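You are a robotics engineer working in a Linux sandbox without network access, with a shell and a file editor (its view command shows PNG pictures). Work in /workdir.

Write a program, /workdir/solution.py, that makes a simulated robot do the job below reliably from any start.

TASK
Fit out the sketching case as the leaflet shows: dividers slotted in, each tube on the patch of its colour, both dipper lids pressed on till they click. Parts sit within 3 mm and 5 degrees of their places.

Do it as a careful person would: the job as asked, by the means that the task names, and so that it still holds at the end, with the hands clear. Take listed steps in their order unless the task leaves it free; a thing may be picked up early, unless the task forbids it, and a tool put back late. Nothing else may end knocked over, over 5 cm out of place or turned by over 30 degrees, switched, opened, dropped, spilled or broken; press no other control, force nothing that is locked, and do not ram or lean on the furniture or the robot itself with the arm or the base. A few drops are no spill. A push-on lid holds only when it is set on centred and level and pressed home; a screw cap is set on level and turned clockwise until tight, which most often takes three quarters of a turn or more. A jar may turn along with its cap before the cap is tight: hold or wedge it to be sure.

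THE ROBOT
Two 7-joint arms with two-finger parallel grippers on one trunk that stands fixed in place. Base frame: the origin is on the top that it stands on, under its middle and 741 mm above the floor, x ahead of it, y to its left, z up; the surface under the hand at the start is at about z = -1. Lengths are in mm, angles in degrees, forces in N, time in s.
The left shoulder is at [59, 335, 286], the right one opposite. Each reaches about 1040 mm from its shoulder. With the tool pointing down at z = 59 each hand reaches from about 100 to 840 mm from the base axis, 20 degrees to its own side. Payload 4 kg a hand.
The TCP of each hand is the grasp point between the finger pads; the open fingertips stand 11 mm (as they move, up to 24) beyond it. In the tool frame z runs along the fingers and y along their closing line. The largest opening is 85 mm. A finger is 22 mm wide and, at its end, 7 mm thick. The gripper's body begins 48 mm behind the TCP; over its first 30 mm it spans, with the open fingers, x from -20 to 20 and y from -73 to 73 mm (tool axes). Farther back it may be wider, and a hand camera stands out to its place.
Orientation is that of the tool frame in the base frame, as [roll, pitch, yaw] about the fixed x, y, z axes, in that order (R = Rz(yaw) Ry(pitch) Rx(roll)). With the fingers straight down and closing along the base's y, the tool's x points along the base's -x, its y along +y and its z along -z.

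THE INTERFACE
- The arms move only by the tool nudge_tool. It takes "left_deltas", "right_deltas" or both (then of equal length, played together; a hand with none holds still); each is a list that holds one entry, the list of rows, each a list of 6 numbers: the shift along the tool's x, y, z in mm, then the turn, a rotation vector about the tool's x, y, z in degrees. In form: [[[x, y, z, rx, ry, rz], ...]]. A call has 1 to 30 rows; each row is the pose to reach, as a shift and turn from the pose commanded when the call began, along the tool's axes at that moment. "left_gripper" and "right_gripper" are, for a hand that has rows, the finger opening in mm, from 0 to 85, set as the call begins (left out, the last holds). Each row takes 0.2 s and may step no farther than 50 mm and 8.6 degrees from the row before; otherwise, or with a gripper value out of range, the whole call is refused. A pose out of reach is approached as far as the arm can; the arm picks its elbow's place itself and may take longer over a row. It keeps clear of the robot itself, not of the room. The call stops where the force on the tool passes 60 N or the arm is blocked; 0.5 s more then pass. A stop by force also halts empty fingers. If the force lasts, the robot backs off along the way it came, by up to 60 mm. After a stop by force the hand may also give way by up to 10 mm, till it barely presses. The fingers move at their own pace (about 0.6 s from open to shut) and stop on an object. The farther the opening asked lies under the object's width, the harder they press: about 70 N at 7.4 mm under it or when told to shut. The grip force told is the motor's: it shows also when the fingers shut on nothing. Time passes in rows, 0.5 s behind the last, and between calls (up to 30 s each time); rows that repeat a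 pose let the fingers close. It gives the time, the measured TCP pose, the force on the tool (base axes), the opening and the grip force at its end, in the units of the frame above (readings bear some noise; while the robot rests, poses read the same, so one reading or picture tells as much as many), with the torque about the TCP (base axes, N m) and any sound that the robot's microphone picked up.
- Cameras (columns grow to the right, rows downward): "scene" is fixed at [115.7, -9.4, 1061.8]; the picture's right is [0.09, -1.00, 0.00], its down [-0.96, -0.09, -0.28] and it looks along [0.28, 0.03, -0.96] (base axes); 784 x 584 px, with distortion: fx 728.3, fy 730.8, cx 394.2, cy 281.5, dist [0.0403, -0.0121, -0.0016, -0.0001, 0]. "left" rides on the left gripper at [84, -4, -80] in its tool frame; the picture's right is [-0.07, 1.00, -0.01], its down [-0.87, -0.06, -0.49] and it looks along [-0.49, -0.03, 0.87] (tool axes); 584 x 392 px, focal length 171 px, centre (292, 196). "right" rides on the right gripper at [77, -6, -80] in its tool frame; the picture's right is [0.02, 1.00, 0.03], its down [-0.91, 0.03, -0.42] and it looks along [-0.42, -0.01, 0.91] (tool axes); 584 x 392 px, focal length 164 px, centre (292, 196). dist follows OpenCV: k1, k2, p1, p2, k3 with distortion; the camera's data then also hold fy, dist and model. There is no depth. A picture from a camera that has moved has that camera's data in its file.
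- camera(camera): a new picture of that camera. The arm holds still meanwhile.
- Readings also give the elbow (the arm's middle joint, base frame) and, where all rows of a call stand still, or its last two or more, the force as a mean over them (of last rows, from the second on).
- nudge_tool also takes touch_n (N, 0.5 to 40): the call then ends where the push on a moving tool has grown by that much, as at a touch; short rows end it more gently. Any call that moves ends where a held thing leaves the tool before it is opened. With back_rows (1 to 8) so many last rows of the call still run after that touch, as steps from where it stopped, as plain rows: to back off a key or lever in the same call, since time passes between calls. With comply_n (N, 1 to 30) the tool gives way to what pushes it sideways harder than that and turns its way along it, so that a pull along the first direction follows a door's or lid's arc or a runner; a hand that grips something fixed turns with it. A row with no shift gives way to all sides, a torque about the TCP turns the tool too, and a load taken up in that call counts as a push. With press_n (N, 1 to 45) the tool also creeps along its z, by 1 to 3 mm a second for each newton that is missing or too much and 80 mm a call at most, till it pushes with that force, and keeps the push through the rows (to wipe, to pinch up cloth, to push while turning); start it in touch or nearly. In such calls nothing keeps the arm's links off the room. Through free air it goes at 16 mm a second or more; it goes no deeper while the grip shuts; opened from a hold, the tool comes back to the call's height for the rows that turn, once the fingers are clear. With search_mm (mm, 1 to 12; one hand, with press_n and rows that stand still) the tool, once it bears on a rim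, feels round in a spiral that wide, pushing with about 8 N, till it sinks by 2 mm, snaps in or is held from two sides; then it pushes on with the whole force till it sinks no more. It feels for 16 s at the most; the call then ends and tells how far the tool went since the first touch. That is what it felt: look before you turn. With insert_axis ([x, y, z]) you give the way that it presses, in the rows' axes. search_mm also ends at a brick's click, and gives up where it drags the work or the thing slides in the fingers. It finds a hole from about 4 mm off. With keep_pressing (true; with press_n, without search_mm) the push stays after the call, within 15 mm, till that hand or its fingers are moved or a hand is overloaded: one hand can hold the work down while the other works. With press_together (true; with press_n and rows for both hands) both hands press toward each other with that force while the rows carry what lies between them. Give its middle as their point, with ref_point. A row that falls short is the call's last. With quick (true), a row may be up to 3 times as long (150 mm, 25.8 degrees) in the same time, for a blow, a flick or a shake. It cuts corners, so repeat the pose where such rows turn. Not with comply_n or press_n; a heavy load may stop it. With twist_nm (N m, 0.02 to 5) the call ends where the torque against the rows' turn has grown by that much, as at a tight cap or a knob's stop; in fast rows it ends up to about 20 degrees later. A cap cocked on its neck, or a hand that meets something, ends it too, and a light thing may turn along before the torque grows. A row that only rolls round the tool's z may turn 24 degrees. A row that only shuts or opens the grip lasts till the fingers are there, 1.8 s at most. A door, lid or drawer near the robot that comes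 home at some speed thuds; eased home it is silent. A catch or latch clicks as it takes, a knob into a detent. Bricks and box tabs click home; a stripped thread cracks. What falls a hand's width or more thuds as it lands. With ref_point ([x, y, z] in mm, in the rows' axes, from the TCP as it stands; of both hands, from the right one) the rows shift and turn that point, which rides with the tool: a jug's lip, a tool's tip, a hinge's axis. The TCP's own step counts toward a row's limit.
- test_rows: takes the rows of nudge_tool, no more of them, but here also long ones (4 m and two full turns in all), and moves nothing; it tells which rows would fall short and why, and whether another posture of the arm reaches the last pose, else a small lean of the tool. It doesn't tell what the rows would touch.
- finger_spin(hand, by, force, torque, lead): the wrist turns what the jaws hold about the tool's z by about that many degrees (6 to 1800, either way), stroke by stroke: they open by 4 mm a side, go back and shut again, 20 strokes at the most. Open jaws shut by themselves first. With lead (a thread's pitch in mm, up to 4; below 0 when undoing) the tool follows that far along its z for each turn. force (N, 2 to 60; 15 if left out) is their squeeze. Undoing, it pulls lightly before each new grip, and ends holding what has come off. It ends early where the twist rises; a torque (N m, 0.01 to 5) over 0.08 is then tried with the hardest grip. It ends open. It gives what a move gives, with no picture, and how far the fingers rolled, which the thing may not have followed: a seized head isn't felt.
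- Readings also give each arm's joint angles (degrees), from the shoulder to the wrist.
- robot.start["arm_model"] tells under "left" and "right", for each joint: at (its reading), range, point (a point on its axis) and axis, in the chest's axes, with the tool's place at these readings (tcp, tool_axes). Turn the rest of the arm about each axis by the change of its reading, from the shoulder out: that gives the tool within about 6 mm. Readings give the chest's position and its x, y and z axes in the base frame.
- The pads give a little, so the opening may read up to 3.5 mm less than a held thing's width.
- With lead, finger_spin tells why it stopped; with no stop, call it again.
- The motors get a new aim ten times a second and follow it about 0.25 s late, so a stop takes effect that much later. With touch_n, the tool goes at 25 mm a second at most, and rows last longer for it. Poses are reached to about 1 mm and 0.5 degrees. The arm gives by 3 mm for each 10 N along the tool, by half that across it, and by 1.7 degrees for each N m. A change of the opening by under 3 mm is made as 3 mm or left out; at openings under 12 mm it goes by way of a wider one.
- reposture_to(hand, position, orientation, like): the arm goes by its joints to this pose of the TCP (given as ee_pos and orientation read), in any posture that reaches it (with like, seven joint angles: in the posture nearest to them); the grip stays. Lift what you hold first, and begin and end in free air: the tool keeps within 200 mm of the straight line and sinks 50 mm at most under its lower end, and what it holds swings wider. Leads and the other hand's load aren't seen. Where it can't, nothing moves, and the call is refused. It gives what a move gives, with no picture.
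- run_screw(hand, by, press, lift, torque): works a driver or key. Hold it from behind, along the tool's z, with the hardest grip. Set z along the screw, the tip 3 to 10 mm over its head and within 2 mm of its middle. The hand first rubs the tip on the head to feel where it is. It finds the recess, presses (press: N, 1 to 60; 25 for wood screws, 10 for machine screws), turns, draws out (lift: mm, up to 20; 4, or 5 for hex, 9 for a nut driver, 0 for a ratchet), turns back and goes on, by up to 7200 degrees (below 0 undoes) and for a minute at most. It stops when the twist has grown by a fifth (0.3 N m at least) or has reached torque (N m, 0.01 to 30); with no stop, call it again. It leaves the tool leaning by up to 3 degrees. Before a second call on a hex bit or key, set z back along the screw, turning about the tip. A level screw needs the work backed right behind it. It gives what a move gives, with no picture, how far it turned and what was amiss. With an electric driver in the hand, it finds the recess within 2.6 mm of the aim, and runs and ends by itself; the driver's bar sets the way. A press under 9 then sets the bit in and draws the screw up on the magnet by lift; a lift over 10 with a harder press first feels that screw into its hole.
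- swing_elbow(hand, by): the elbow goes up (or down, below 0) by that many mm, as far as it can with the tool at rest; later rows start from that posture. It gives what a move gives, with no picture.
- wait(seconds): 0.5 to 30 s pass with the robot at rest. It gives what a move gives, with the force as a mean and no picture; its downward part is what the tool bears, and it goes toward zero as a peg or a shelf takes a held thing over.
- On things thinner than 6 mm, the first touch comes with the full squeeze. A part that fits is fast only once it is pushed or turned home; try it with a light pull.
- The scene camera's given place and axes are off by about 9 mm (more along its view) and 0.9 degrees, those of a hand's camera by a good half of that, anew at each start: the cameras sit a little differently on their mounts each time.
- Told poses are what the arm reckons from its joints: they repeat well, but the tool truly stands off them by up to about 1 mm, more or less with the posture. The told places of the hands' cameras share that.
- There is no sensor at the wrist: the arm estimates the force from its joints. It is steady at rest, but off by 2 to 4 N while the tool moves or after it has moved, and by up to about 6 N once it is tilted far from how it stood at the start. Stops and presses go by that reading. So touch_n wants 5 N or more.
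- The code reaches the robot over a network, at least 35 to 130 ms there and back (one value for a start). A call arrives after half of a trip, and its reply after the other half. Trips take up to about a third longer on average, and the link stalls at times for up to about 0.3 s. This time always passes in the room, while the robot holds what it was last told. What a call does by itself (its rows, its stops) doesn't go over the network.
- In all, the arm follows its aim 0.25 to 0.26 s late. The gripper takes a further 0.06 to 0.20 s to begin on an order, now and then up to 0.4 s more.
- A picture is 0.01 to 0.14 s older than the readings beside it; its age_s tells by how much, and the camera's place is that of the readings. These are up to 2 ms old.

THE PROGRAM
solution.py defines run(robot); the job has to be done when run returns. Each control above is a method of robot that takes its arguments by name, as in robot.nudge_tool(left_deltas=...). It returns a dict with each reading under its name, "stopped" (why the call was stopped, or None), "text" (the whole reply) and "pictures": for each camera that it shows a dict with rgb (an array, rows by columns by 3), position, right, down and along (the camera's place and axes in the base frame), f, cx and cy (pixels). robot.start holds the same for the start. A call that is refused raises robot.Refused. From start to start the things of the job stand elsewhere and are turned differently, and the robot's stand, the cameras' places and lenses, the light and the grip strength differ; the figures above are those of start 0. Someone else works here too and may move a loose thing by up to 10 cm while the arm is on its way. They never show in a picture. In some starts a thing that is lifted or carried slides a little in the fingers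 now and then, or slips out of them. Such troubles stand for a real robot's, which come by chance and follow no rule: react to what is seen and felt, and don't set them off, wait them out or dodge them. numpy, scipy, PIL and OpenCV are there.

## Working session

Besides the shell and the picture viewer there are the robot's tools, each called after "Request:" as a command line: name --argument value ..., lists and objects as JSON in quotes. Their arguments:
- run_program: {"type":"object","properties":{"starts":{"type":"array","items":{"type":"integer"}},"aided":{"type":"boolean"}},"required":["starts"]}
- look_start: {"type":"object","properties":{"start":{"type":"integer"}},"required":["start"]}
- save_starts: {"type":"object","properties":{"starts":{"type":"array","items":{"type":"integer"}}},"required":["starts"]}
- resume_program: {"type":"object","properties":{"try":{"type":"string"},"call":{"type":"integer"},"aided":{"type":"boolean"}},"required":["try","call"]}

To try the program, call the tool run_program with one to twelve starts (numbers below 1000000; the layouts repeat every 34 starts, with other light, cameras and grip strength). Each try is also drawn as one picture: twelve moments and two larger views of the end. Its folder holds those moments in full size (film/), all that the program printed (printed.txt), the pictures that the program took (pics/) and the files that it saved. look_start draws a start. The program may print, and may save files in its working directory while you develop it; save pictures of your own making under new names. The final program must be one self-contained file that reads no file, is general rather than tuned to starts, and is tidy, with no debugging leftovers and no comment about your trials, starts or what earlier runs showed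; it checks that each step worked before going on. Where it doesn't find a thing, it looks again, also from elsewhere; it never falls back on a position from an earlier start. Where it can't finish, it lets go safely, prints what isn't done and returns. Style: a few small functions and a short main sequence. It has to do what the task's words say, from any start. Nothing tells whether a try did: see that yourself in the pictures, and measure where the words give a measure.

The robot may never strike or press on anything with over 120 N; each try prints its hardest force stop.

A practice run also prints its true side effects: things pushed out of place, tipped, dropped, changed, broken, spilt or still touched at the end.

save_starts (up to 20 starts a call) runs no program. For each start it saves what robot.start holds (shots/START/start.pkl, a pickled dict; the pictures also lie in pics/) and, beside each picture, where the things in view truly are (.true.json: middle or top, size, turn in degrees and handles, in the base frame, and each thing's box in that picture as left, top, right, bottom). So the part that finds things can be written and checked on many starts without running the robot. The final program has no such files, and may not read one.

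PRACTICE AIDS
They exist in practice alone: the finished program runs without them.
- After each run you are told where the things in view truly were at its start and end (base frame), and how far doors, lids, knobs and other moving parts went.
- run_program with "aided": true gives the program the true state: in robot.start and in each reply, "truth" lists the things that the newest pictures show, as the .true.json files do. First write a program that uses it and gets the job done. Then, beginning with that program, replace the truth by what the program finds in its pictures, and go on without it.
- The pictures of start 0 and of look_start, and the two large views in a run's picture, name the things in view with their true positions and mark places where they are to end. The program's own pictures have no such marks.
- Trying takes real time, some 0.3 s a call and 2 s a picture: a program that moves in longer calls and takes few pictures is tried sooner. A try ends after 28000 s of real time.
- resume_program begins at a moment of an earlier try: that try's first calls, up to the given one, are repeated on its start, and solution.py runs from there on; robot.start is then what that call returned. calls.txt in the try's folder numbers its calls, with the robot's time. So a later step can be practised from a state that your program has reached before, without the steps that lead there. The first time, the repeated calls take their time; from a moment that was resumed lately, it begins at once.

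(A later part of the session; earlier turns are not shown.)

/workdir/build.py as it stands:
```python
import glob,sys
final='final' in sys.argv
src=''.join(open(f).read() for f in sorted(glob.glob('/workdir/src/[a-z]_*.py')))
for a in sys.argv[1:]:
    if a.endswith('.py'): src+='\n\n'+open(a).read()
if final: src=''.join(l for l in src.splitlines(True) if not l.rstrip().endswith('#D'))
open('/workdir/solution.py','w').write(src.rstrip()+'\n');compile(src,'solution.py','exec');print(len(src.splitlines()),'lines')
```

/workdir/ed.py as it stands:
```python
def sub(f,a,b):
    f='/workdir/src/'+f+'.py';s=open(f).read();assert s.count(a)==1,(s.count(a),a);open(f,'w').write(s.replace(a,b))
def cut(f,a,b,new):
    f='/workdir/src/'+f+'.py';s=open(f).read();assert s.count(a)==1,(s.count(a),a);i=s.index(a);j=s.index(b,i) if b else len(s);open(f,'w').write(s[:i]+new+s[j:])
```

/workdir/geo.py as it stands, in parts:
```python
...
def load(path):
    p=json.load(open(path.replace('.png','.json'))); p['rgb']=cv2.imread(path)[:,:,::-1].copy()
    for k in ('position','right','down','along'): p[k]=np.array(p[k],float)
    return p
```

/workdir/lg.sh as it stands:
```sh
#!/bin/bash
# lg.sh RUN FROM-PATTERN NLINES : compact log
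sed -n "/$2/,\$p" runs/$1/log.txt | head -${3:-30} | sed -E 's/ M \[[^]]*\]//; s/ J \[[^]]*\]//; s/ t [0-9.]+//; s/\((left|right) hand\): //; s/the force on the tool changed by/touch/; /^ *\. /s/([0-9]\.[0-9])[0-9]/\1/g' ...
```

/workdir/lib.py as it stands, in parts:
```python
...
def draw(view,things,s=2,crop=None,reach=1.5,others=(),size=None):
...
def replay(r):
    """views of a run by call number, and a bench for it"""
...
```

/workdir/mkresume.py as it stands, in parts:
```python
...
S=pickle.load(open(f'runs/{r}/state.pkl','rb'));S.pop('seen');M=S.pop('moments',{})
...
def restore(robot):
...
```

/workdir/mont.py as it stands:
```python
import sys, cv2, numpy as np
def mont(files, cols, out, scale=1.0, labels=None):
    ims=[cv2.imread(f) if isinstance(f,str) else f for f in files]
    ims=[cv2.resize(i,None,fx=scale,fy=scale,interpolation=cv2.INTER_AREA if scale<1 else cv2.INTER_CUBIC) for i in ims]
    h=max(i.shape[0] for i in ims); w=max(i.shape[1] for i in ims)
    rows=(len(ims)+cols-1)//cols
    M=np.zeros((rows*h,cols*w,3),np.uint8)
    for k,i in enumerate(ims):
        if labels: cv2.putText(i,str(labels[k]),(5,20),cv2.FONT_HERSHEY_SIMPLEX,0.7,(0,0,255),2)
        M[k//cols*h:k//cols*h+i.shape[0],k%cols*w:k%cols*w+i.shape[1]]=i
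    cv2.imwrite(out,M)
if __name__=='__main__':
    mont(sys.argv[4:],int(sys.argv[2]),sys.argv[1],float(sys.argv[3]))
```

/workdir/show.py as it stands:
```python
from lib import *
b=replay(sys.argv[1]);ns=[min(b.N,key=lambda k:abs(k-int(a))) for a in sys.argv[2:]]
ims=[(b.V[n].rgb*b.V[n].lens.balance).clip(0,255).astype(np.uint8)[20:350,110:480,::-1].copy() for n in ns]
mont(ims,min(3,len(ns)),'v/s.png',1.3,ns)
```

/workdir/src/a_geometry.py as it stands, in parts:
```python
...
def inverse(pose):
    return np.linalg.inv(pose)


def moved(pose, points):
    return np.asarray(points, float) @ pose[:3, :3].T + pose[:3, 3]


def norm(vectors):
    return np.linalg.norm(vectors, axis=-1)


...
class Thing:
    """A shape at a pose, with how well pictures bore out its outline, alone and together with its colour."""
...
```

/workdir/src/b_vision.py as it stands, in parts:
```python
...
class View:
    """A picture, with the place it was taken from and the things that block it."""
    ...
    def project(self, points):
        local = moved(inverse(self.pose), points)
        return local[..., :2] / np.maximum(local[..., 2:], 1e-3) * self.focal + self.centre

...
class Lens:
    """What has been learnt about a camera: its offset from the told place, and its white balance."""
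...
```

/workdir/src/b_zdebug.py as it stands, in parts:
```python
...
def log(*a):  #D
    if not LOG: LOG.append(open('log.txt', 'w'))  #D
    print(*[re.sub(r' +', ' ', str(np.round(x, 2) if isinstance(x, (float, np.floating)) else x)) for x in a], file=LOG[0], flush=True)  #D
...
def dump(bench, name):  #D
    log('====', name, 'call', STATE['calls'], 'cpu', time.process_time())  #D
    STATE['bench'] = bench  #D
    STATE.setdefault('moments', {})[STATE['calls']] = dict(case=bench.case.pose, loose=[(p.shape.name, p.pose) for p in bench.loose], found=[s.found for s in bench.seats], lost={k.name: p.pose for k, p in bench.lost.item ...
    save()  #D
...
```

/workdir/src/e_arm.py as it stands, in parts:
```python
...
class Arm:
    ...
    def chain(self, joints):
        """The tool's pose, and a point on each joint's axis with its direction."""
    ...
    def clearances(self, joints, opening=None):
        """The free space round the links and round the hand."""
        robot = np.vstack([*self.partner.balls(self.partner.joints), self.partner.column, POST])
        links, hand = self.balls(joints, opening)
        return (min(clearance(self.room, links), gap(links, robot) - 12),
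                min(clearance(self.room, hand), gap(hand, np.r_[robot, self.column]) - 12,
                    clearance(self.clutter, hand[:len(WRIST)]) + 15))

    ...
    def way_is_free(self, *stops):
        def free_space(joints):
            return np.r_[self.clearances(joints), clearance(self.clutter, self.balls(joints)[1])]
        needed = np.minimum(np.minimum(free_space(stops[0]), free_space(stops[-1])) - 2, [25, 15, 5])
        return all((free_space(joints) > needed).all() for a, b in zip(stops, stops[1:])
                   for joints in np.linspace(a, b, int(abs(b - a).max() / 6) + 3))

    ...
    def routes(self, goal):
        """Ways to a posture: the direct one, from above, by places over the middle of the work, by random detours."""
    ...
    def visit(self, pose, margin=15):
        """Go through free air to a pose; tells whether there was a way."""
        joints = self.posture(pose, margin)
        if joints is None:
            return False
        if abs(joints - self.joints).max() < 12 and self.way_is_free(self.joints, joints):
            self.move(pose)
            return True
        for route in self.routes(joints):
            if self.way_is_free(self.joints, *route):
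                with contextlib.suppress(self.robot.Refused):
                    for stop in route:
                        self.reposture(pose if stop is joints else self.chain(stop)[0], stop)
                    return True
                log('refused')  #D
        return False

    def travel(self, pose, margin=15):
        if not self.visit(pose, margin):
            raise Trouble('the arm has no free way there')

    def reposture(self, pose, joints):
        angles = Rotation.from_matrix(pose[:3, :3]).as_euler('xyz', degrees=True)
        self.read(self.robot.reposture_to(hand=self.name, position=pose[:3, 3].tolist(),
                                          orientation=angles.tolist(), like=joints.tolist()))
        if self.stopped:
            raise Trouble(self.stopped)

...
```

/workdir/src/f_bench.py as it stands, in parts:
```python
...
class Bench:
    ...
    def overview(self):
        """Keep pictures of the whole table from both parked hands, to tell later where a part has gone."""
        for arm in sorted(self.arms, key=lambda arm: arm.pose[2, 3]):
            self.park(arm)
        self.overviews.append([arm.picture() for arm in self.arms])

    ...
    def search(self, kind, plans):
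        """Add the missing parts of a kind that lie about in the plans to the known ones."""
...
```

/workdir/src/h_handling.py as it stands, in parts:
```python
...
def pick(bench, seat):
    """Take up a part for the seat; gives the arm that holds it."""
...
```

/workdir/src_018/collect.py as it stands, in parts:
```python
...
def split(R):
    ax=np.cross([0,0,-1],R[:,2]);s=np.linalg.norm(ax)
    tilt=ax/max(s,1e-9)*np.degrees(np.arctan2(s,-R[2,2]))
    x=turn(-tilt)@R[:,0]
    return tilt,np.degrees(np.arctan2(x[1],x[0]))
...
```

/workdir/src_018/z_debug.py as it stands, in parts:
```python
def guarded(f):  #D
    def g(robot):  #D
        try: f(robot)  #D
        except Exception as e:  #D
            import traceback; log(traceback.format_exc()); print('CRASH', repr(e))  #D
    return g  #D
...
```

```bash
cd /workdir && sed -n '766,773p;900,908p;1457,1461p' runs/019_start15/log.txt | sed -E 's/ M \[[^]]*\]//; s/ t [0-9.]+//' | cut -c1-170; ls runs/019_start15; grep -i -m3 refus runs/019_start15/calls.txt | cut -c1-400; sed -n '426,429p' runs/019_start15/calls.txt | cut -c1-400
```

```text
TROUBLE blue tube the arm has no free way there
==== retry call 499 cpu 174.27
 . 500 l [ -0.23 324.39 339.75] az -0.31 [-0.1 0. ] F [ 0.1 0.2 -0.3] w 42.8 0.0 J [-19 -1 -18 100 0 81 1]  
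 . 501 picture
 . 502 picture
plan right 61.2 31.1 tilt 29.79
plan left 16.71 42.64 tilt 1.49
 . 503 l [ -0.23 324.39 339.75] az -0.31 [-0.1 0. ] F [ 0.4 0. -0.5] w 42.8 0.1 J [-19 -1 -18 100 0 81 1]  
 . 577 l [ 32.05 -53.06 426.95] az -81.51 [-31.45 -19.96] F [ 1.7 0.9 -1.2] w 42.8 0.2 J [ 93 -1 50 95 -10 50 38]  
refused
TROUBLE blue tube the arm has no free way there
 . 578 l [ 12.35 -25.21 470.85] az -81.51 [-30.6 -20.11] F [-0.1 2.6 -2.4] w 42.8 0.1 J [98 -8 48 91 1 58 28]  {'the left upper arm leant on something, up to 36 N': '', '
==== retry call 578 cpu 180.97
 . 579 l [ 14.01 -18.13 465.65] az -79.81 [-29.32 -20.52] F [-0.2 0.4 -0.4] w 42.8 0.1 J [95 -8 46 92 2 58 27] stopped (left hand): the arm was blocked (upper arm on some
TROUBLE blue tube stopped (left hand): the arm was blocked (upper arm on something outside); the commanded pose is now the measured one
 . 580 l [ 8.93 -14.39 471.35] az -80.01 [-28.04 -20.54] F [-1.2 1.9 0.9] w 42.8 0.0 J [94 -8 44 90 3 61 25] stopped in row 4 (left hand): the arm was blocked (upper arm 
==== retry call 580 cpu 181.01
TROUBLE blue tube the arm has no free way there
 . 896 l [ 8.53 -28.59 468.65] az -81.71 [-30.85 -19.71] F [ 2.9 3.6 -2.6] w 42.8 0.0 J [99 -8 48 91 1 58 28]  {'the left upper arm leant on something, up to 36 N': '', '
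==== retry call 896 cpu 207.71
 . 897 l [ 21.67 4.82 458.25] az -74.11 [-26.81 -20.88] F [ 1. 3.6 -1.8] w 42.8 0.0 J [84 -7 38 92 0 60 26] stopped (left hand): the arm was blocked; the commanded pose i
TROUBLE blue tube stopped (left hand): the arm was blocked; the commanded pose is now the measured one
calls.txt
film
film.png
log.txt
pics
printed.txt
solution.py
state.pkl
426 823.7 s camera
427 827.4 s reposture_to
428 829.6 s reposture_to
429 832.7 s reposture_to
```

```bash
cd /workdir && python3 - <<'E'
from ed import *
cut('e_arm',"        for route in self.routes(joints):","    def travel",'''        free = (route for route in self.routes(joints) if self.way_is_free(self.joints, *route))
        for route in itertools.islice(free, 4):
            try:  #D
                for stop in route: self.reposture(pose if stop is joints else self.chain(stop)[0], stop)  #D
                return True  #D
            except self.robot.Refused as e: log('refused', stop.round(), moved(inverse(self.room.pose), self.chain(stop)[0][:3, 3]).round(), np.round(self.clearances(stop)), e); continue  #D
            with contextlib.suppress(self.robot.Refused):
                for stop in route:
                    self.reposture(pose if stop is joints else self.chain(stop)[0], stop)
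                return True
        return False

''')
E
python3 mkresume.py 019_start15 100; cat > exp/one.py <<'E'
def run(robot):
    b=restore(robot);dump(b,'x');b.overview()
    arm=pick(b,next(s for s in b.seats if s.kind.name=='blue tube'))
run=guarded(run)
E
python3 build.py exp/state.py exp/one.py
```

```text
state of call 89
1764 lines
```

Request:
run_program --starts '[15]' --aided true

```text
start 15: the program ran to its end; ended at 59 s after 20 calls; force stops 0; side effects: sb blue is still touched; picture: runs/020_start15/film.png
truly, at the start (base frame, mm): long divider middle [391.0, 187.0, 23.0], turned 0.0 degrees; long divider middle [391.0, 225.0, 23.0], turned -180.0 degrees; short divider middle [391.0, 267.0, 23.0], turned 0.0 degrees; short divider middle [391.0, 308.0, 23.0], turned -180.0 degrees; short divider middle [391.0, 348.0, 23.0], turned -180.0 degrees; short divider middle [390.0, 389.0, 23.0], turned -180.0 degrees; yellow gouache tube middle [437.0, -328.0, 16.0], turned 84.0 degrees; red gouache tube middle [339.0, -317.0, 16.0], turned 20.0 degrees; blue gouache tube middle [177.0, -226.0, 16.0], turned 33.0 degrees; green gouache tube middle [207.0, -310.0, 16.0], turned -30.0 degrees; white gouache tube middle [283.0, -358.0, 16.0], turned 179.0 degrees; water dipper middle [184.0, -117.0, 19.0], turned 44.0 degrees; travel brush middle [235.0, 314.0, 17.0], turned 90.0 degrees; water dipper middle [398.0, -209.0, 19.0], turned -79.0 degrees; round sponge middle [503.0, -173.0, 17.0]; low-tack tape roll middle [555.0, -298.0, 9.0], turned -159.0 degrees
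truly, at the end (base frame, mm): long divider middle [391.0, 187.0, 23.0], turned 0.0 degrees; long divider middle [391.0, 225.0, 23.0], turned -180.0 degrees; short divider middle [391.0, 267.0, 23.0], turned 0.0 degrees; short divider middle [391.0, 308.0, 23.0], turned -180.0 degrees; short divider middle [391.0, 348.0, 23.0], turned -180.0 degrees; short divider middle [390.0, 389.0, 23.0], turned -180.0 degrees; yellow gouache tube middle [437.0, -328.0, 16.0], turned 84.0 degrees; red gouache tube middle [339.0, -317.0, 16.0], turned 20.0 degrees; blue gouache tube middle [178.0, -226.0, 77.0], turned 33.0 degrees; green gouache tube middle [207.0, -310.0, 16.0], turned -30.0 degrees; white gouache tube middle [283.0, -358.0, 16.0], turned 179.0 degrees; water dipper middle [184.0, -117.0, 19.0], turned 44.0 degrees; travel brush middle [235.0, 314.0, 17.0], turned 90.0 degrees; water dipper middle [398.0, -209.0, 19.0], turned -79.0 degrees; travel brush middle [183.0, 314.0, 18.0], turned -90.0 degrees; round sponge middle [503.0, -173.0, 17.0]
```

```bash
cd /workdir && grep -v '^ *\. ' runs/019_start1/log.txt | grep -v -E '^(hold|truehold|case|found|  not|cal|spot|gripped|==== retry|trueseat)' | sed -n '/SABOTAGE/,/==== soap/p' | cut -c1-175 | head -90
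```

```text
SABOTAGE short divider [ 43.23 -44.71 80.47]
TROUBLE short divider dropped on purpose
changes [0.45 0.38 0.96] -1
examined [ 38.5 -36. 7. ] [145, 147, 149, 151] short divider [ 33.1 -36.9 28.8] yaw 15.9 tilt [-83.4 -23.9] support 0.57 true [-0. -0. -1.] tilt 87
plan right 55.48 37.75 tilt 4.08
seen short divider [ 33.2 -36.9 28.5] yaw 15.8 tilt [-84.6 -24. ] support 0.63 moved [ 0.05 0.29 -0.04 -1.16 0.08 0.09] [0.01 0.63] last 0.75 3
HANDOVER 2 [ 1.03 -0.07 -0.23 1.24 -0.02 0.59] 0.76
down short divider [-0.28 -0.38 0.26 0.03 -0. 0.01] short 0.26
SEAT short divider [-0.25 -0.25 0.2 0.86 0.01 0.14] support 0.68 [0.68 0.68]
==== short divider call 194 cpu 103.52
plan left 2.74 19.69 tilt 5.21
seen short divider [ 31. 280.8 12.4] yaw -180.0 tilt [-0.2 -0.1] support 0.73 moved [ 1.48 0.86 -0.43 5.36 -0.66 0.06] [0.11 0.73] last 0.81 3
down short divider [-0.05 -0.38 0.12 0.26 -0.03 0.29] short 0.12
SEAT short divider [ 1.3 -0.7 -0.27 0.55 0.02 0.43] support 0.71 [0.73 0.71]
==== short divider call 222 cpu 104.65
plan left 2.13 19.69 tilt 0.57
seen short divider [ 31.3 318.4 13.7] yaw 180.0 tilt [ 0.2 -0.2] support 0.88 moved [ 1.64 1.73 2.19 -0.32 0.8 -0.15] [0.13 0.87] last 0.84 2
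SECOND [238, 241] [ 5.31 0.36 0.02 -0.05 0.07 -0.22] 0.64
SABOTAGE short divider [ 45.74 254.89 80.67]
TROUBLE short divider dropped on purpose
changes [0.47 0.39 0.3 0.53 0.41 1. ] -1
examined [ 52. 246. -6.] [253, 255, 257, 259] short divider [ 48.3 248. -4.2] yaw 127.7 tilt [-50.5 65.2] support 0.59 true [0. 0. 1.] tilt 90
plan left 0.38 19.69 tilt 1.9
seen short divider [ 31.8 356.9 13.2] yaw -0.0 tilt [ 0.5 -0.1] support 0.88 moved [-1.62 -0.81 -0.64 -0.4 -1.77 -0.75] [0.14 0.88] last 0.87 2
down short divider [-0.54 -0.15 0.13 -0.08 -0.07 -0.17] short 0.14
SEAT short divider [-0.54 -0.17 0.4 0.39 0.05 0.14] support 0.75 [0.76 0.75]
==== short divider call 284 cpu 129.47
TROUBLE short divider neither hand can take it
==== white tube call 287 cpu 130.86
plan right 22.11 41.49 tilt 7.26
seen white tube [ 83. -333.8 4.3] yaw -157.5 tilt [-8.8 5.7] support 0.81 moved [-0.03 0.24 -0.26 -1.38 -0.58 0.12] [0.71 0.81] last 0.79 3
SABOTAGE white tube [ 60.88 -131.4 102.08]
TROUBLE white tube dropped on purpose
changes [0.32 0.91 0.84 0.82 0.76 0.99] -1
examined [ 53.5 -132. 33. ] [314, 316, 318, 320] white tube [ 51.6 -131.7 38.1] yaw -0.3 tilt [ 5.6 -7.6] support 0.75 true [ 0. -1. 3.] tilt 7
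plan right 40.46 41.49 tilt 5.62
seen white tube [ 51.2 -131.8 38.1] yaw 0.2 tilt [ 7.5 -8.1] support 0.77 moved [-0.41 -0.09 0.06 1.83 -0.51 0.58] [0.27 0.77] last 0.74 3
down white tube [ -2.04 -0.16 14.88 -0.11 -19.06 -0.24] short -0.25
SEAT white tube [-0.11 1.82 -0.17 -0.01 0.05 1.27] support 0.41 [0.41 0.47]
SEAT white tube [ -0.76 -0.05 -0.29 -12.67 -1.15 -0.85] support 0.4 [0.29 0.4 ]
SEAT white tube [-0.33 -0.9 -0.13 0.01 0.05 0.65] support 0.32 [0.32 0.39]
==== green tube call 375 cpu 170.73
plan right 26.96 40.95 tilt 7.91
seen green tube [-213.6 -305.9 -0.7] yaw 51.8 tilt [ 8.5 -14.9] support 0.78 moved [-0.69 -0.06 0.61 -1.51 0.62 -0.23] [0.65 0.78] last 0.77 3
down green tube [ -0.66 -0.41 9.33 -0.15 -12.08 0.13] short -0.48
SEAT green tube [ 0.23 0.72 0.53 -0.02 0.03 0.95] support 0.55 [0.55 0.56]
==== blue tube call 405 cpu 178.12
plan right 28.15 40.52 tilt 10.09
seen blue tube [-214.9 -178.2 -5.4] yaw 99.5 tilt [ 6.9 -18.5] support 0.80 moved [-0.52 0.53 0.1 1.78 -0.11 -0.93] [0.52 0.8 ] last 0.82 3
down blue tube [ -1.97 0.13 12.43 0.14 -16.32 0.15] short 0.17
SEAT blue tube [-2.48 -0.31 0.29 0.05 0.01 -2.35] support 0.53 [0.53 0.54]
SEAT blue tube [-0.49 -0.33 0.5 0.04 0.11 0.3 ] support 0.53 [0.53 0.54]
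==== red tube call 450 cpu 184.76
plan right 16.57 40.95 tilt 5.99
seen red tube [ -92.3 -309.5 4. ] yaw -91.1 tilt [-8.8 2.5] support 0.72 moved [ 0.57 -0.05 -0.44 -8.34 -1.07 -0.16] [0.72 0.78] last 0.78 3
down red tube [ -0.63 0.19 9.85 -0.17 -12.37 -0.11] short 0.1
SEAT red tube [-1.16 0.02 0.43 0.07 0.1 1.54] support 0.55 [0.55 0.57]
==== yellow tube call 480 cpu 188.85
plan right 21.89 40.95 tilt 6.06
seen yellow tube [ -29.8 -300.8 4.4] yaw -107.6 tilt [-8.8 2.3] support 0.78 moved [ 0.41 -0.01 -0.05 -5.58 -1.33 0.23] [0.78 0.84] last 0.81 3
down yellow tube [ -2.48 0.07 13.79 0.04 -18.78 -0.03] short -0.87
SEAT yellow tube [-2.5 0.57 0.15 0.07 -0.17 2.65] support 0.59 [0.59 0.61]
SEAT yellow tube [-0.5 1.08 -0.05 0.05 -0.22 0.16] support 0.57 [0.57 0.58]
==== dipper call 524 cpu 195.13
plan right 4.25 55.19 tilt 0.27
seen dipper [ -34.8 -168.9 10.9] yaw -0.0 tilt [0.2 0.1] support 0.74 moved [-0.09 -0.27 0.42 0.1 -0.15 -0. ] [0.74 0.76] last 0.76 3
SABOTAGE dipper [ -1.31 -79.77 94.59]
TROUBLE dipper dropped on purpose
changes [0.62 0.61 0.49 0.4 0.46 0.84] -1
examined [ -2. -84. 33.] [551, 553, 555, 557] dipper [ -3.5 -86. 39.9] yaw 119.7 tilt [ 0.4 -0.6] support 0.65 true [-0. 0. -1.] tilt 0
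plan right 4.23 55.19 tilt 0.75
seen dipper [ -3.6 -85.8 39.9] yaw 119.7 tilt [ 0.7 -0.2] support 0.75 moved [ 0.23 -0.05 0. 0.22 -0.39 0.05] [0.22 0.75] last 0.76 3
SABOTAGE dipper [-19.28 89.11 95.54]
TROUBLE dipper dropped on purpose
changes [0.45 0.48 0.27 0.62 0.98 0.98] -1
examined [-15.5 85.5 20. ] [581, 583, 585, 587] dipper [-18.6 86.8 16.8] yaw -88.1 tilt [ 0.1 -0.3] support 0.60 true [-1. 1. -1.] tilt 0
plan left 10.41 45.19 tilt 0.29
seen dipper [-20.1 86.6 15.7] yaw -88.4 tilt [-0.6 -0.8] support 0.75 moved [ 0.13 -1.54 -1.04 0.49 -0.67 -0.38] [0.6 0.75] last 0.73 3
SABOTAGE dipper [-24.11 98.42 95.22]
TROUBLE dipper dropped on purpose
changes [0.24 0.31 0.44 0.05 0.99 0.91] -1
examined [-18.5 72. -6. ] [611, 613, 615, 617] dipper [-28.7 83.5 14.6] yaw 95.8 tilt [ 9.2 -89. ] support 0.14 true [ 3. 16. 2.] tilt 0
examined [-14. 114. 33.] [620, 622, 624, 626] dipper [-22.5 98.6 9.8] yaw 178.3 tilt [-157.5 -86.6] support 0.64 true [-2. 0. 6.] tilt 0
plan left 119.14 55.1 tilt 0.29
seen dipper [-24.4 98.9 10.1] yaw 178.3 tilt [173.1 -48.4] support 0.75 moved [ 1.92 0.27 -0.27 0.5 -0.09 0. ] [0.75 0.12] last 0.82 3
HANDOVER 1 [ -0.8 3.6 2.56 -2.95 -43.68 -0.44] 0.17
TROUBLE dipper the fingers met something
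SECOND [655, 658] [-0.57 -0.05 4.94 0. -0.26 0. ] 0.12
changes [0.26 0.59 0.07 0.96 0.77 0.96] -1
examined [-53. 25.5 33. ] [669, 671, 673, 675] dipper [-48.9 15.4 66.9] yaw -134.9 tilt [-70.5 -70.2] support 0.02 true [ 147. -255. -37.] tilt 3
```

```bash
cd /workdir && grep -A1 -B12 -m1 SECOND runs/019_start1/log.txt | grep -v '^ *\. ' | cut -c1-170; ./lg.sh 019_start1 'plan left 119' 46 170 | grep -v picture | tail -34; echo; ./lg.sh 020_start15 'plan right' 20 150 | grep -v picture
```

```text
gripped short divider 0.01 73.5
hold [-0.56 0.35 0.02 -0.07 -0.03 -0.23] 0.4 slid [-6.93 0.72 -8.14 -0.13 6.75 -0.02] 0.59 w 0.01 74.0
truehold short divider [ 0.19 -0.48 -0.32] tilt 0 0.31
SECOND [238, 241] [ 5.31 0.36 0.02 -0.05 0.07 -0.22] 0.64
truehold short divider [ 5.5 -0.83 -0.28] tilt 0 0.4
 . 629 l [ 43.2 136.6 94. ] az -91.6 [ 0.2 -0.1] F [-2.2 1.6 -1.2] w 55.2 0.1  
 . 631 l [-86.8 140.8 94.4 ] az -91.6 [ 0.1 -0.2] F [-2.4 0.7 0.1] w 55.2 0.1  
 . 633 l [-22.1 98.2 84. ] az -91.5 [0.4 0.2] F [-3.3 0.6 0.2] w 55.2 0.0  
seen dipper [-24.4 98.9 10.1] yaw 178.3 tilt [173.1 -48.4] support 0.75 moved [ 1.92 0.27 -0.27 0.5 -0.09 0. ] [0.75 0.12] last 0.82 3
 . 635 l [-39.5 116.9 160.2 ] az -92.3 [-14.9 6.8 ] F [-1.1 1.8 -0.3] w 55.2 0.0  
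 . 636 l [-23.2 136.4 75.2 ] az -91.7 [-29.9 1.2] F [-1.8 1.3 -1.3] w 55.2 0.0  
 . 637 l [-23.9 126.0 57. ] az -91.4 [-30.5 0.6] F [-2.4 2.9 -1.3] w 55.2 0.0  
 . 638 l [-23.8 109.1 26.8 ] az -91.4 [-30.1 0.5] F [-2.4 2. 0.1] w 55.2 0.4  
 . 639 l [-23.7 109.4 27.3 ] az -90.8 [-30.0 0.5] F [-3. 4.2 -0.1] w 54.5 77.8  
gripped dipper 15.4 77.8
 . 640 l [-24.2 108.0 36.3 ] az -91.5 [-28.7 1.2] F [-1.3 2.7 -7.5] w 54.5 77.9  
 . 641 l [-24.6 110.0 89. ] az -91.5 [-28.7 1.2] F [-1. 1.5 -7. ] w 54.5 78.2  
hold [ 0.35 0.46 -0.06 0.1 -0.08 -0. ] 0.86 slid [ 0.58 0.47 -0.04 0.1 0.75 -0. ] 0.87 w 15.4 78.2
truehold dipper [ 2.78 -0.02 -6.02] tilt 2 178.89
 . 643 l [ -9.8 -65.9 184.1 ] az 1.0 [-45.6 19.1] F [ 2.7 0.1 -0.3] w 55.9 77.9  
 . 644 l [ -36.4 -219.8 102.9 ] az 137.4 [-60.8 41.0] F [2.4 3.7 2.6] w 54.7 78.0  
 . 645 r [ -0.1 -499.6 339.7 ] az -0.1 [-0.1 0.2] F [-1.5 -0.2 0.6] w 54.7 0.0  
 . 646 r [ -10.6 -352.7 103.4 ] az 174.1 [ 90.3 -12.4] F [-2.3 1.7 7.5] w 54.7 0.0  
 . 648 r [ -58.8 -316.2 94.7 ] az 174.2 [ 90.4 -12.6] F [-2.3 1.5 9.4] w 54.7 0.0  
HANDOVER 1 [ -0.8 3.6 2.56 -2.95 -43.68 -0.44] 0.17
 . 650 r [ -14.3 -287.8 113.9 ] az 179.3 [60.9 38.3] F [-2. 1.5 6.1] w 54.7 0.0  {'the right wrist leant on something, up to 13 N': ''}
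 . 651 r [ -26.3 -269.0 103.8 ] az 179.2 [60.7 38.4] F [-3.2 1.3 6. ] w 54.7 0.0 stopped in row 1 touch  {'the right wrist leant on something, up to 18 N': ''}
TROUBLE dipper the fingers met something
 . 652 r [ -21.2 -275.9 107.2 ] az 179.3 [60.9 38.4] F [-3.8 2.9 6.4] w 54.7 0.0 stopped in row 3 the arm was blocked; the commanded pose is now the measured one {'the ri
hold [-0.3 -0. -0. -0. 0.03 -0. ] 0.07 slid [-2.69 -0.01 2.62 0. 19.61 -0.04] 0.11 w 15.6 78.0
truehold dipper [ 43.51 5.41 -37.93] tilt 52 91.33
 . 654 r [ 1.3 -342.4 224.3 ] az -65.4 [50.0 22.8] F [-1.6 0.7 5.2] w 54.7 0.1  {'stops so far': 1}
 . 656 r [ -0.0 -149.7 380. ] az 22.7 [ 0.0 -0.0] F [-2.4 0.9 1.6] w 54.7 0.0  {'stops so far': 1}
 . 657 r [-113.8 -137.5 225.3 ] az 125.4 [-45.4 -31.3] F [-1.8 4.2 1. ] w 54.7 0.0  {'stops so far': 1}
 . 659 r [ 0.2 -499.9 340.6] az 0.0 [-0. 0.1] F [-1.5 1.5 0.4] w 54.7 0.0  {'stops so far': 1}
SECOND [655, 658] [-0.57 -0.05 4.94 0. -0.26 0. ] 0.12
truehold dipper [ 46.92 6.31 -41.64] tilt 50 91.19
 . 660 l [ 10.3 -273.1 91.3 ] az 31.4 [-14.7 26. ] F [-4.6 4.5 -4.2] w 54.5 78.3  {'stops so far': 1}
 . 661 l [ 13.2 -275.4 72.1 ] az 30.0 [-15.9 26.1] F [-2.5 2.8 -2.3] w 54.5 78.6 stopped in row 2 touch  {'stops so far': 1}

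plan right 31.2 32.34 tilt 18.13
 . 7 r [ 0.3 -500.4 340.0] az 0.1 [-0.3 -0. ] F [ 0.1 1. -0.7] w 32.8 0.0  
 . 8 r [-252.7 -202.4 146.7] az -57.0 [-9.9 15.1] F [-0.4 1.1 -0.9] w 32.8 0.1  
 . 10 r [-144.0 -131.9 101.8] az -56.9 [-9.8 15.3 ] F [ 1.4 1.7 -1.1] w 32.8 0.2  
 . 12 r [-177.2 -201.5 76.7] az -57.0 [-9.6 15.2 ] F [1.7 1.1 1.1] w 32.8 0.1  
seen blue tube [-185.1 -233.2 3.6] yaw 123.7 tilt [7.7 4.4] support 0.65 moved [ 0.45 -0.31 0.32 5.25 -0.68 -0.18] [0.65 0.7 ] last 0.77 3
 . 14 r [-173.6 -183.4 76.0] az 123.6 [-9.5 28.9] F [1.1 1.8 0.1] w 32.8 0.0  
 . 15 r [-183.8 -186.7 59.2] az 123.6 [-9.6 29.0] F [ 0.4 0.6 -0.4] w 32.8 0.0  
 . 16 r [-200.2 -191.1 28.6] az 123.6 [-9.5 28.9] F [ 1.3 0.5 -0.8] w 32.8 0.1  
 . 17 r [-200.2 -191.2 28.6] az 123.6 [-9.5 28.9] F [ 1.4 0.7 -0.6] w 16.0 16.8  
gripped blue tube 0.9 16.8
 . 18 r [-200.5 -191.4 39.5] az 123.6 [-9.5 28.9] F [ 0.7 0.7 -1. ] w 16.0 17.0  
 . 19 r [-199.9 -191.3 89.9] az 123.6 [-9.5 28.9] F [ 0.6 -0.2 -1.6] w 16.0 16.1  
hold [ 0.04 0.12 0.08 -0. 0.49 0.09] 0.46 slid [-1.15 -0.27 -0.19 -0.01 1.86 1.95] 0.49 w 0.9 16.1
truehold blue tube [ 1.32 -2.13 -2.65] tilt 7 8.9
```

```bash
cd /workdir && python3 show.py 019_start1 255 622 635 646 651 655
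```

```text
(no output)
```

View /workdir/v/s.png

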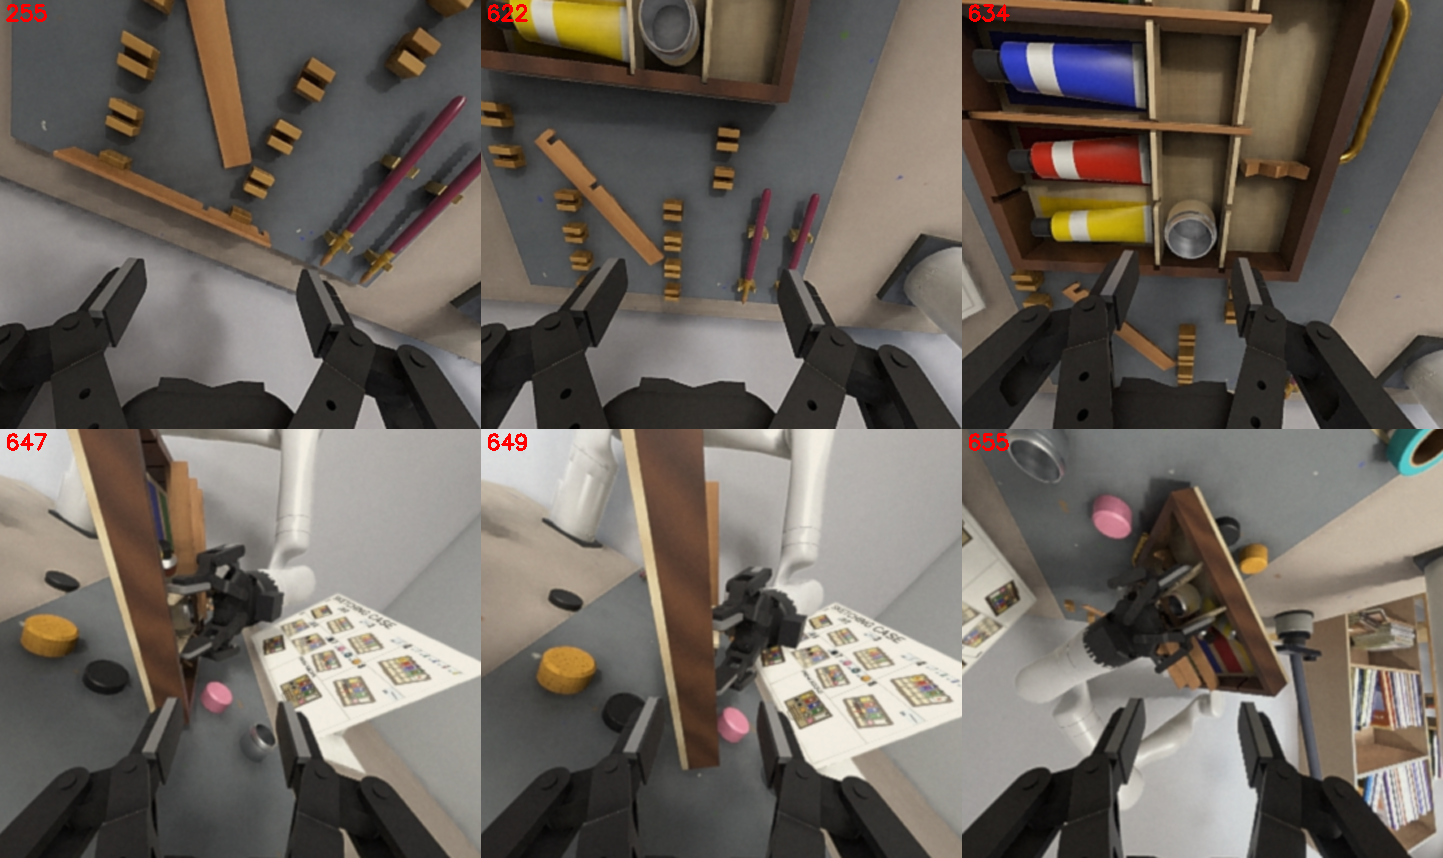

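```bash
cd /workdir && python3 mkresume.py 019_start15 415; cat > exp/one.py <<'E'
def run(robot):
    b=restore(robot);dump(b,'x');b.overview();b.arms_for=lambda p:b.arms[:1]
    arm=pick(b,next(s for s in b.seats if s.kind.name=='blue tube'))
run=guarded(run)
E
python3 build.py exp/state.py exp/one.py; python3 - <<'E'
from lib import *
b=replay('019_start1');e=[e for e in b.S['seen'] if e['n']<238][-1];K=b.K['short divider'];P=e['tool']@e['held'][1]
ims=[draw(b.V[n],[Thing(K,P)],3,85) for n in (e['n'],238,241)];mont(ims,3,'v/s.png')
E
for r in 019_start26 018_start26 017_start26 017_start20; do grep truehold runs/$r/log.txt | python3 -c "
import sys,re,numpy as np
for l in sys.stdin:
    v=np.array(re.search(r'\[(.*)\]',l)[1].split(),float)
    if 2.5<np.linalg.norm(v)-3.5*('tube' in l)<25: print('$r',l.strip())"; done
```

```text
state of call 415
1764 lines
```

Request:
run_program --starts '[15]' --aided true

```text
start 15: the program ran to its end; ended at 48 s after 23 calls; force stops 0; side effects: none; picture: runs/021_start15/film.png
truly, at the start (base frame, mm): long divider middle [391.0, 187.0, 23.0], turned 0.0 degrees; long divider middle [391.0, 225.0, 23.0], turned -180.0 degrees; short divider middle [391.0, 267.0, 23.0], turned 0.0 degrees; short divider middle [391.0, 308.0, 23.0], turned -180.0 degrees; short divider middle [391.0, 348.0, 23.0], turned -180.0 degrees; short divider middle [390.0, 389.0, 23.0], turned -180.0 degrees; yellow gouache tube middle [437.0, -328.0, 16.0], turned 84.0 degrees; red gouache tube middle [339.0, -317.0, 16.0], turned 20.0 degrees; blue gouache tube middle [177.0, -226.0, 16.0], turned 33.0 degrees; green gouache tube middle [207.0, -310.0, 16.0], turned -30.0 degrees; white gouache tube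 middle [283.0, -358.0, 16.0], turned 179.0 degrees; water dipper middle [184.0, -117.0, 19.0], turned 44.0 degrees; travel brush middle [235.0, 314.0, 17.0], turned 90.0 degrees; water dipper middle [398.0, -209.0, 19.0], turned -79.0 degrees; round sponge middle [503.0, -173.0, 17.0]; low-tack tape roll middle [555.0, -298.0, 9.0], turned -159.0 degrees
truly, at the end (base frame, mm): long divider middle [391.0, 187.0, 23.0], turned 0.0 degrees; long divider middle [391.0, 225.0, 23.0], turned -180.0 degrees; short divider middle [391.0, 267.0, 23.0], turned 0.0 degrees; short divider middle [391.0, 308.0, 23.0], turned -180.0 degrees; short divider middle [391.0, 348.0, 23.0], turned -180.0 degrees; short divider middle [390.0, 389.0, 23.0], turned -180.0 degrees; yellow gouache tube middle [437.0, -328.0, 16.0], turned 84.0 degrees; red gouache tube middle [339.0, -317.0, 16.0], turned 20.0 degrees; blue gouache tube middle [177.0, -226.0, 16.0], turned 33.0 degrees; green gouache tube middle [207.0, -310.0, 16.0], turned -30.0 degrees; white gouache tube middle [283.0, -358.0, 16.0], turned 179.0 degrees; water dipper middle [184.0, -117.0, 19.0], turned 44.0 degrees; travel brush middle [235.0, 314.0, 17.0], turned 90.0 degrees; water dipper middle [398.0, -209.0, 19.0], turned -79.0 degrees; travel brush middle [183.0, 314.0, 18.0], turned -90.0 degrees; round sponge middle [503.0, -173.0, 17.0]
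CRASH Trouble('the arm has no free way there')
```

View /workdir/v/s.png

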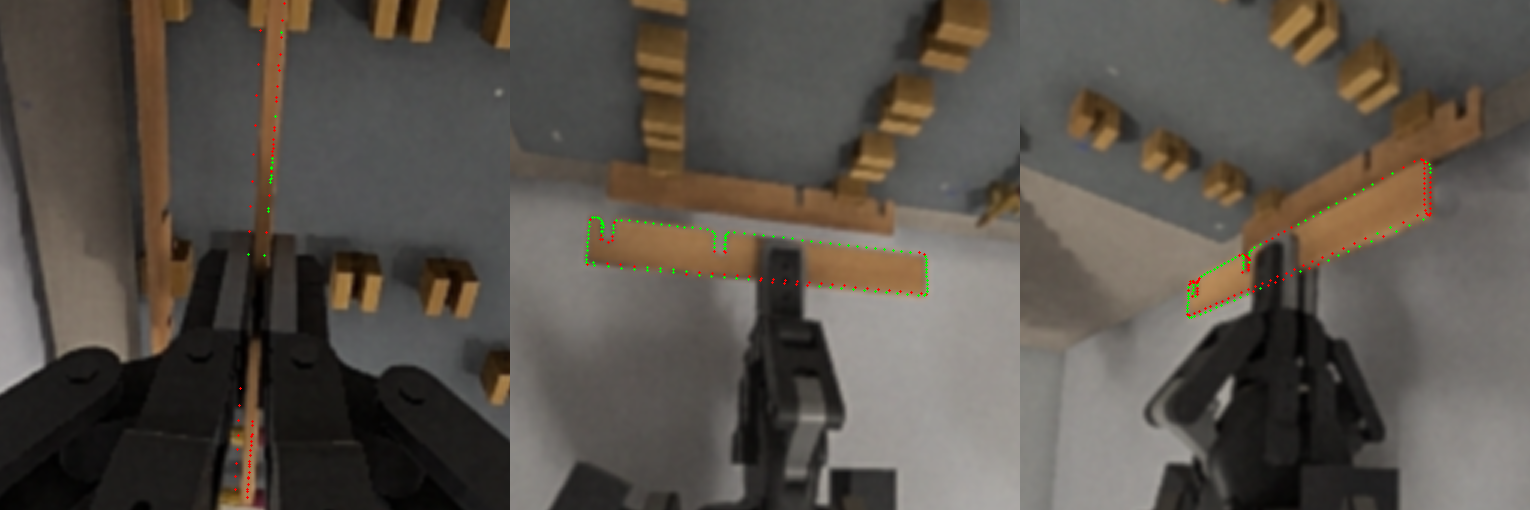

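```bash
cd /workdir && grep -E 'refused|plan' runs/021_start15/log.txt | cut -c1-500; grep ' r t' runs/021_start15/log.txt | tail -1 | cut -c1-200; grep -B3 -A3 'seen blue' runs/021_start15/log.txt | cut -c1-170
```

```text
plan left 27.74 42.05 tilt 6.13
refused [105. 53. 50. 82. -41. 66. 7.] [-198. -215. 81.] [37. 30.] it found no way there; nothing moved
refused [105. 53. 50. 82. -41. 66. 7.] [-198. -215. 81.] [37. 30.] it found no way there; nothing moved
refused [105. 53. 50. 82. -41. 66. 7.] [-198. -215. 81.] [37. 30.] it found no way there; nothing moved
refused [105. 53. 50. 82. -41. 66. 7.] [-198. -215. 81.] [37. 30.] it found no way there; nothing moved
 arm.travel(hover_pose(bench, plan.tool), 2)
 . 1 r t 7.1 [ 0.33 -500.34 340.35] az -0.01 [-0.1 -0.2] F [ 0.5 0.5 -0.7] M [-0.06 0.25 -0.11] w 85.2 0.0 J [-25 4 4 94 0 81 29]  
 . 11 picture
 . 12 l t 33.0 [-190.78 -209.86 80.85] az -56.91 [-3.19 5.08] F [-1.5 2.6 -1.2] M [-0.49 -0.32 -0.17] w 41.5 0.1 J [ 74 43 -1 85 -6 50 -14]  
 . 13 picture
seen blue tube [-185.5 -233.2 3.1] yaw 123.8 tilt [7.8 4.4] support 0.69 moved [ 0.57 -0.01 -0.08 5.26 -0.75 -0.03] [0.69 0.76] last 0.8 3
 . 14 l t 36.7 [-188.31 -199.57 150.85] az -55.51 [2.14 3.77] F [ 0.7 3.2 -1.4] M [-0.38 0.02 -0.04] w 41.5 0.1 J [ 90 41 25 77 -21 69 -6]  
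refused [105. 53. 50. 82. -41. 66. 7.] [-198. -215. 81.] [37. 30.] it found no way there; nothing moved
 . 15 l t 38.8 [-191.38 -210.25 171.75] az -56.81 [-3.23 4.94] F [-0.1 0.2 -3.1] M [-0.08 -0.09 -0.13] w 41.5 0.0 J [ 73 37 -2 79 -5 63 -17]  
```

```bash
cd /workdir && python3 - <<'E'
from lib import *
import json
ims=[]
for n,(x0,x1) in ((2,(100,400)),(33,(60,360)),(13,(0,300)),(36,(50,350))):
    p=json.load(open(f'shots/{n}/pics/000_scene.json'));im=cv2.imread(f'shots/{n}/pics/000_scene.png');p['rgb']=im;v=View(p,Lens());im=(im*1.5).clip(0,255).astype(np.uint8)
    for z in range(80,1200,100): cv2.circle(im,tuple(int(a) for a in v.project([-(z-80)/6,0,z])),2,(0,0,255),-1)
    ims.append(im[:400,x0:x1].copy())
mont(ims,4,'v/s.png')
E
```

```text
(no output)
```

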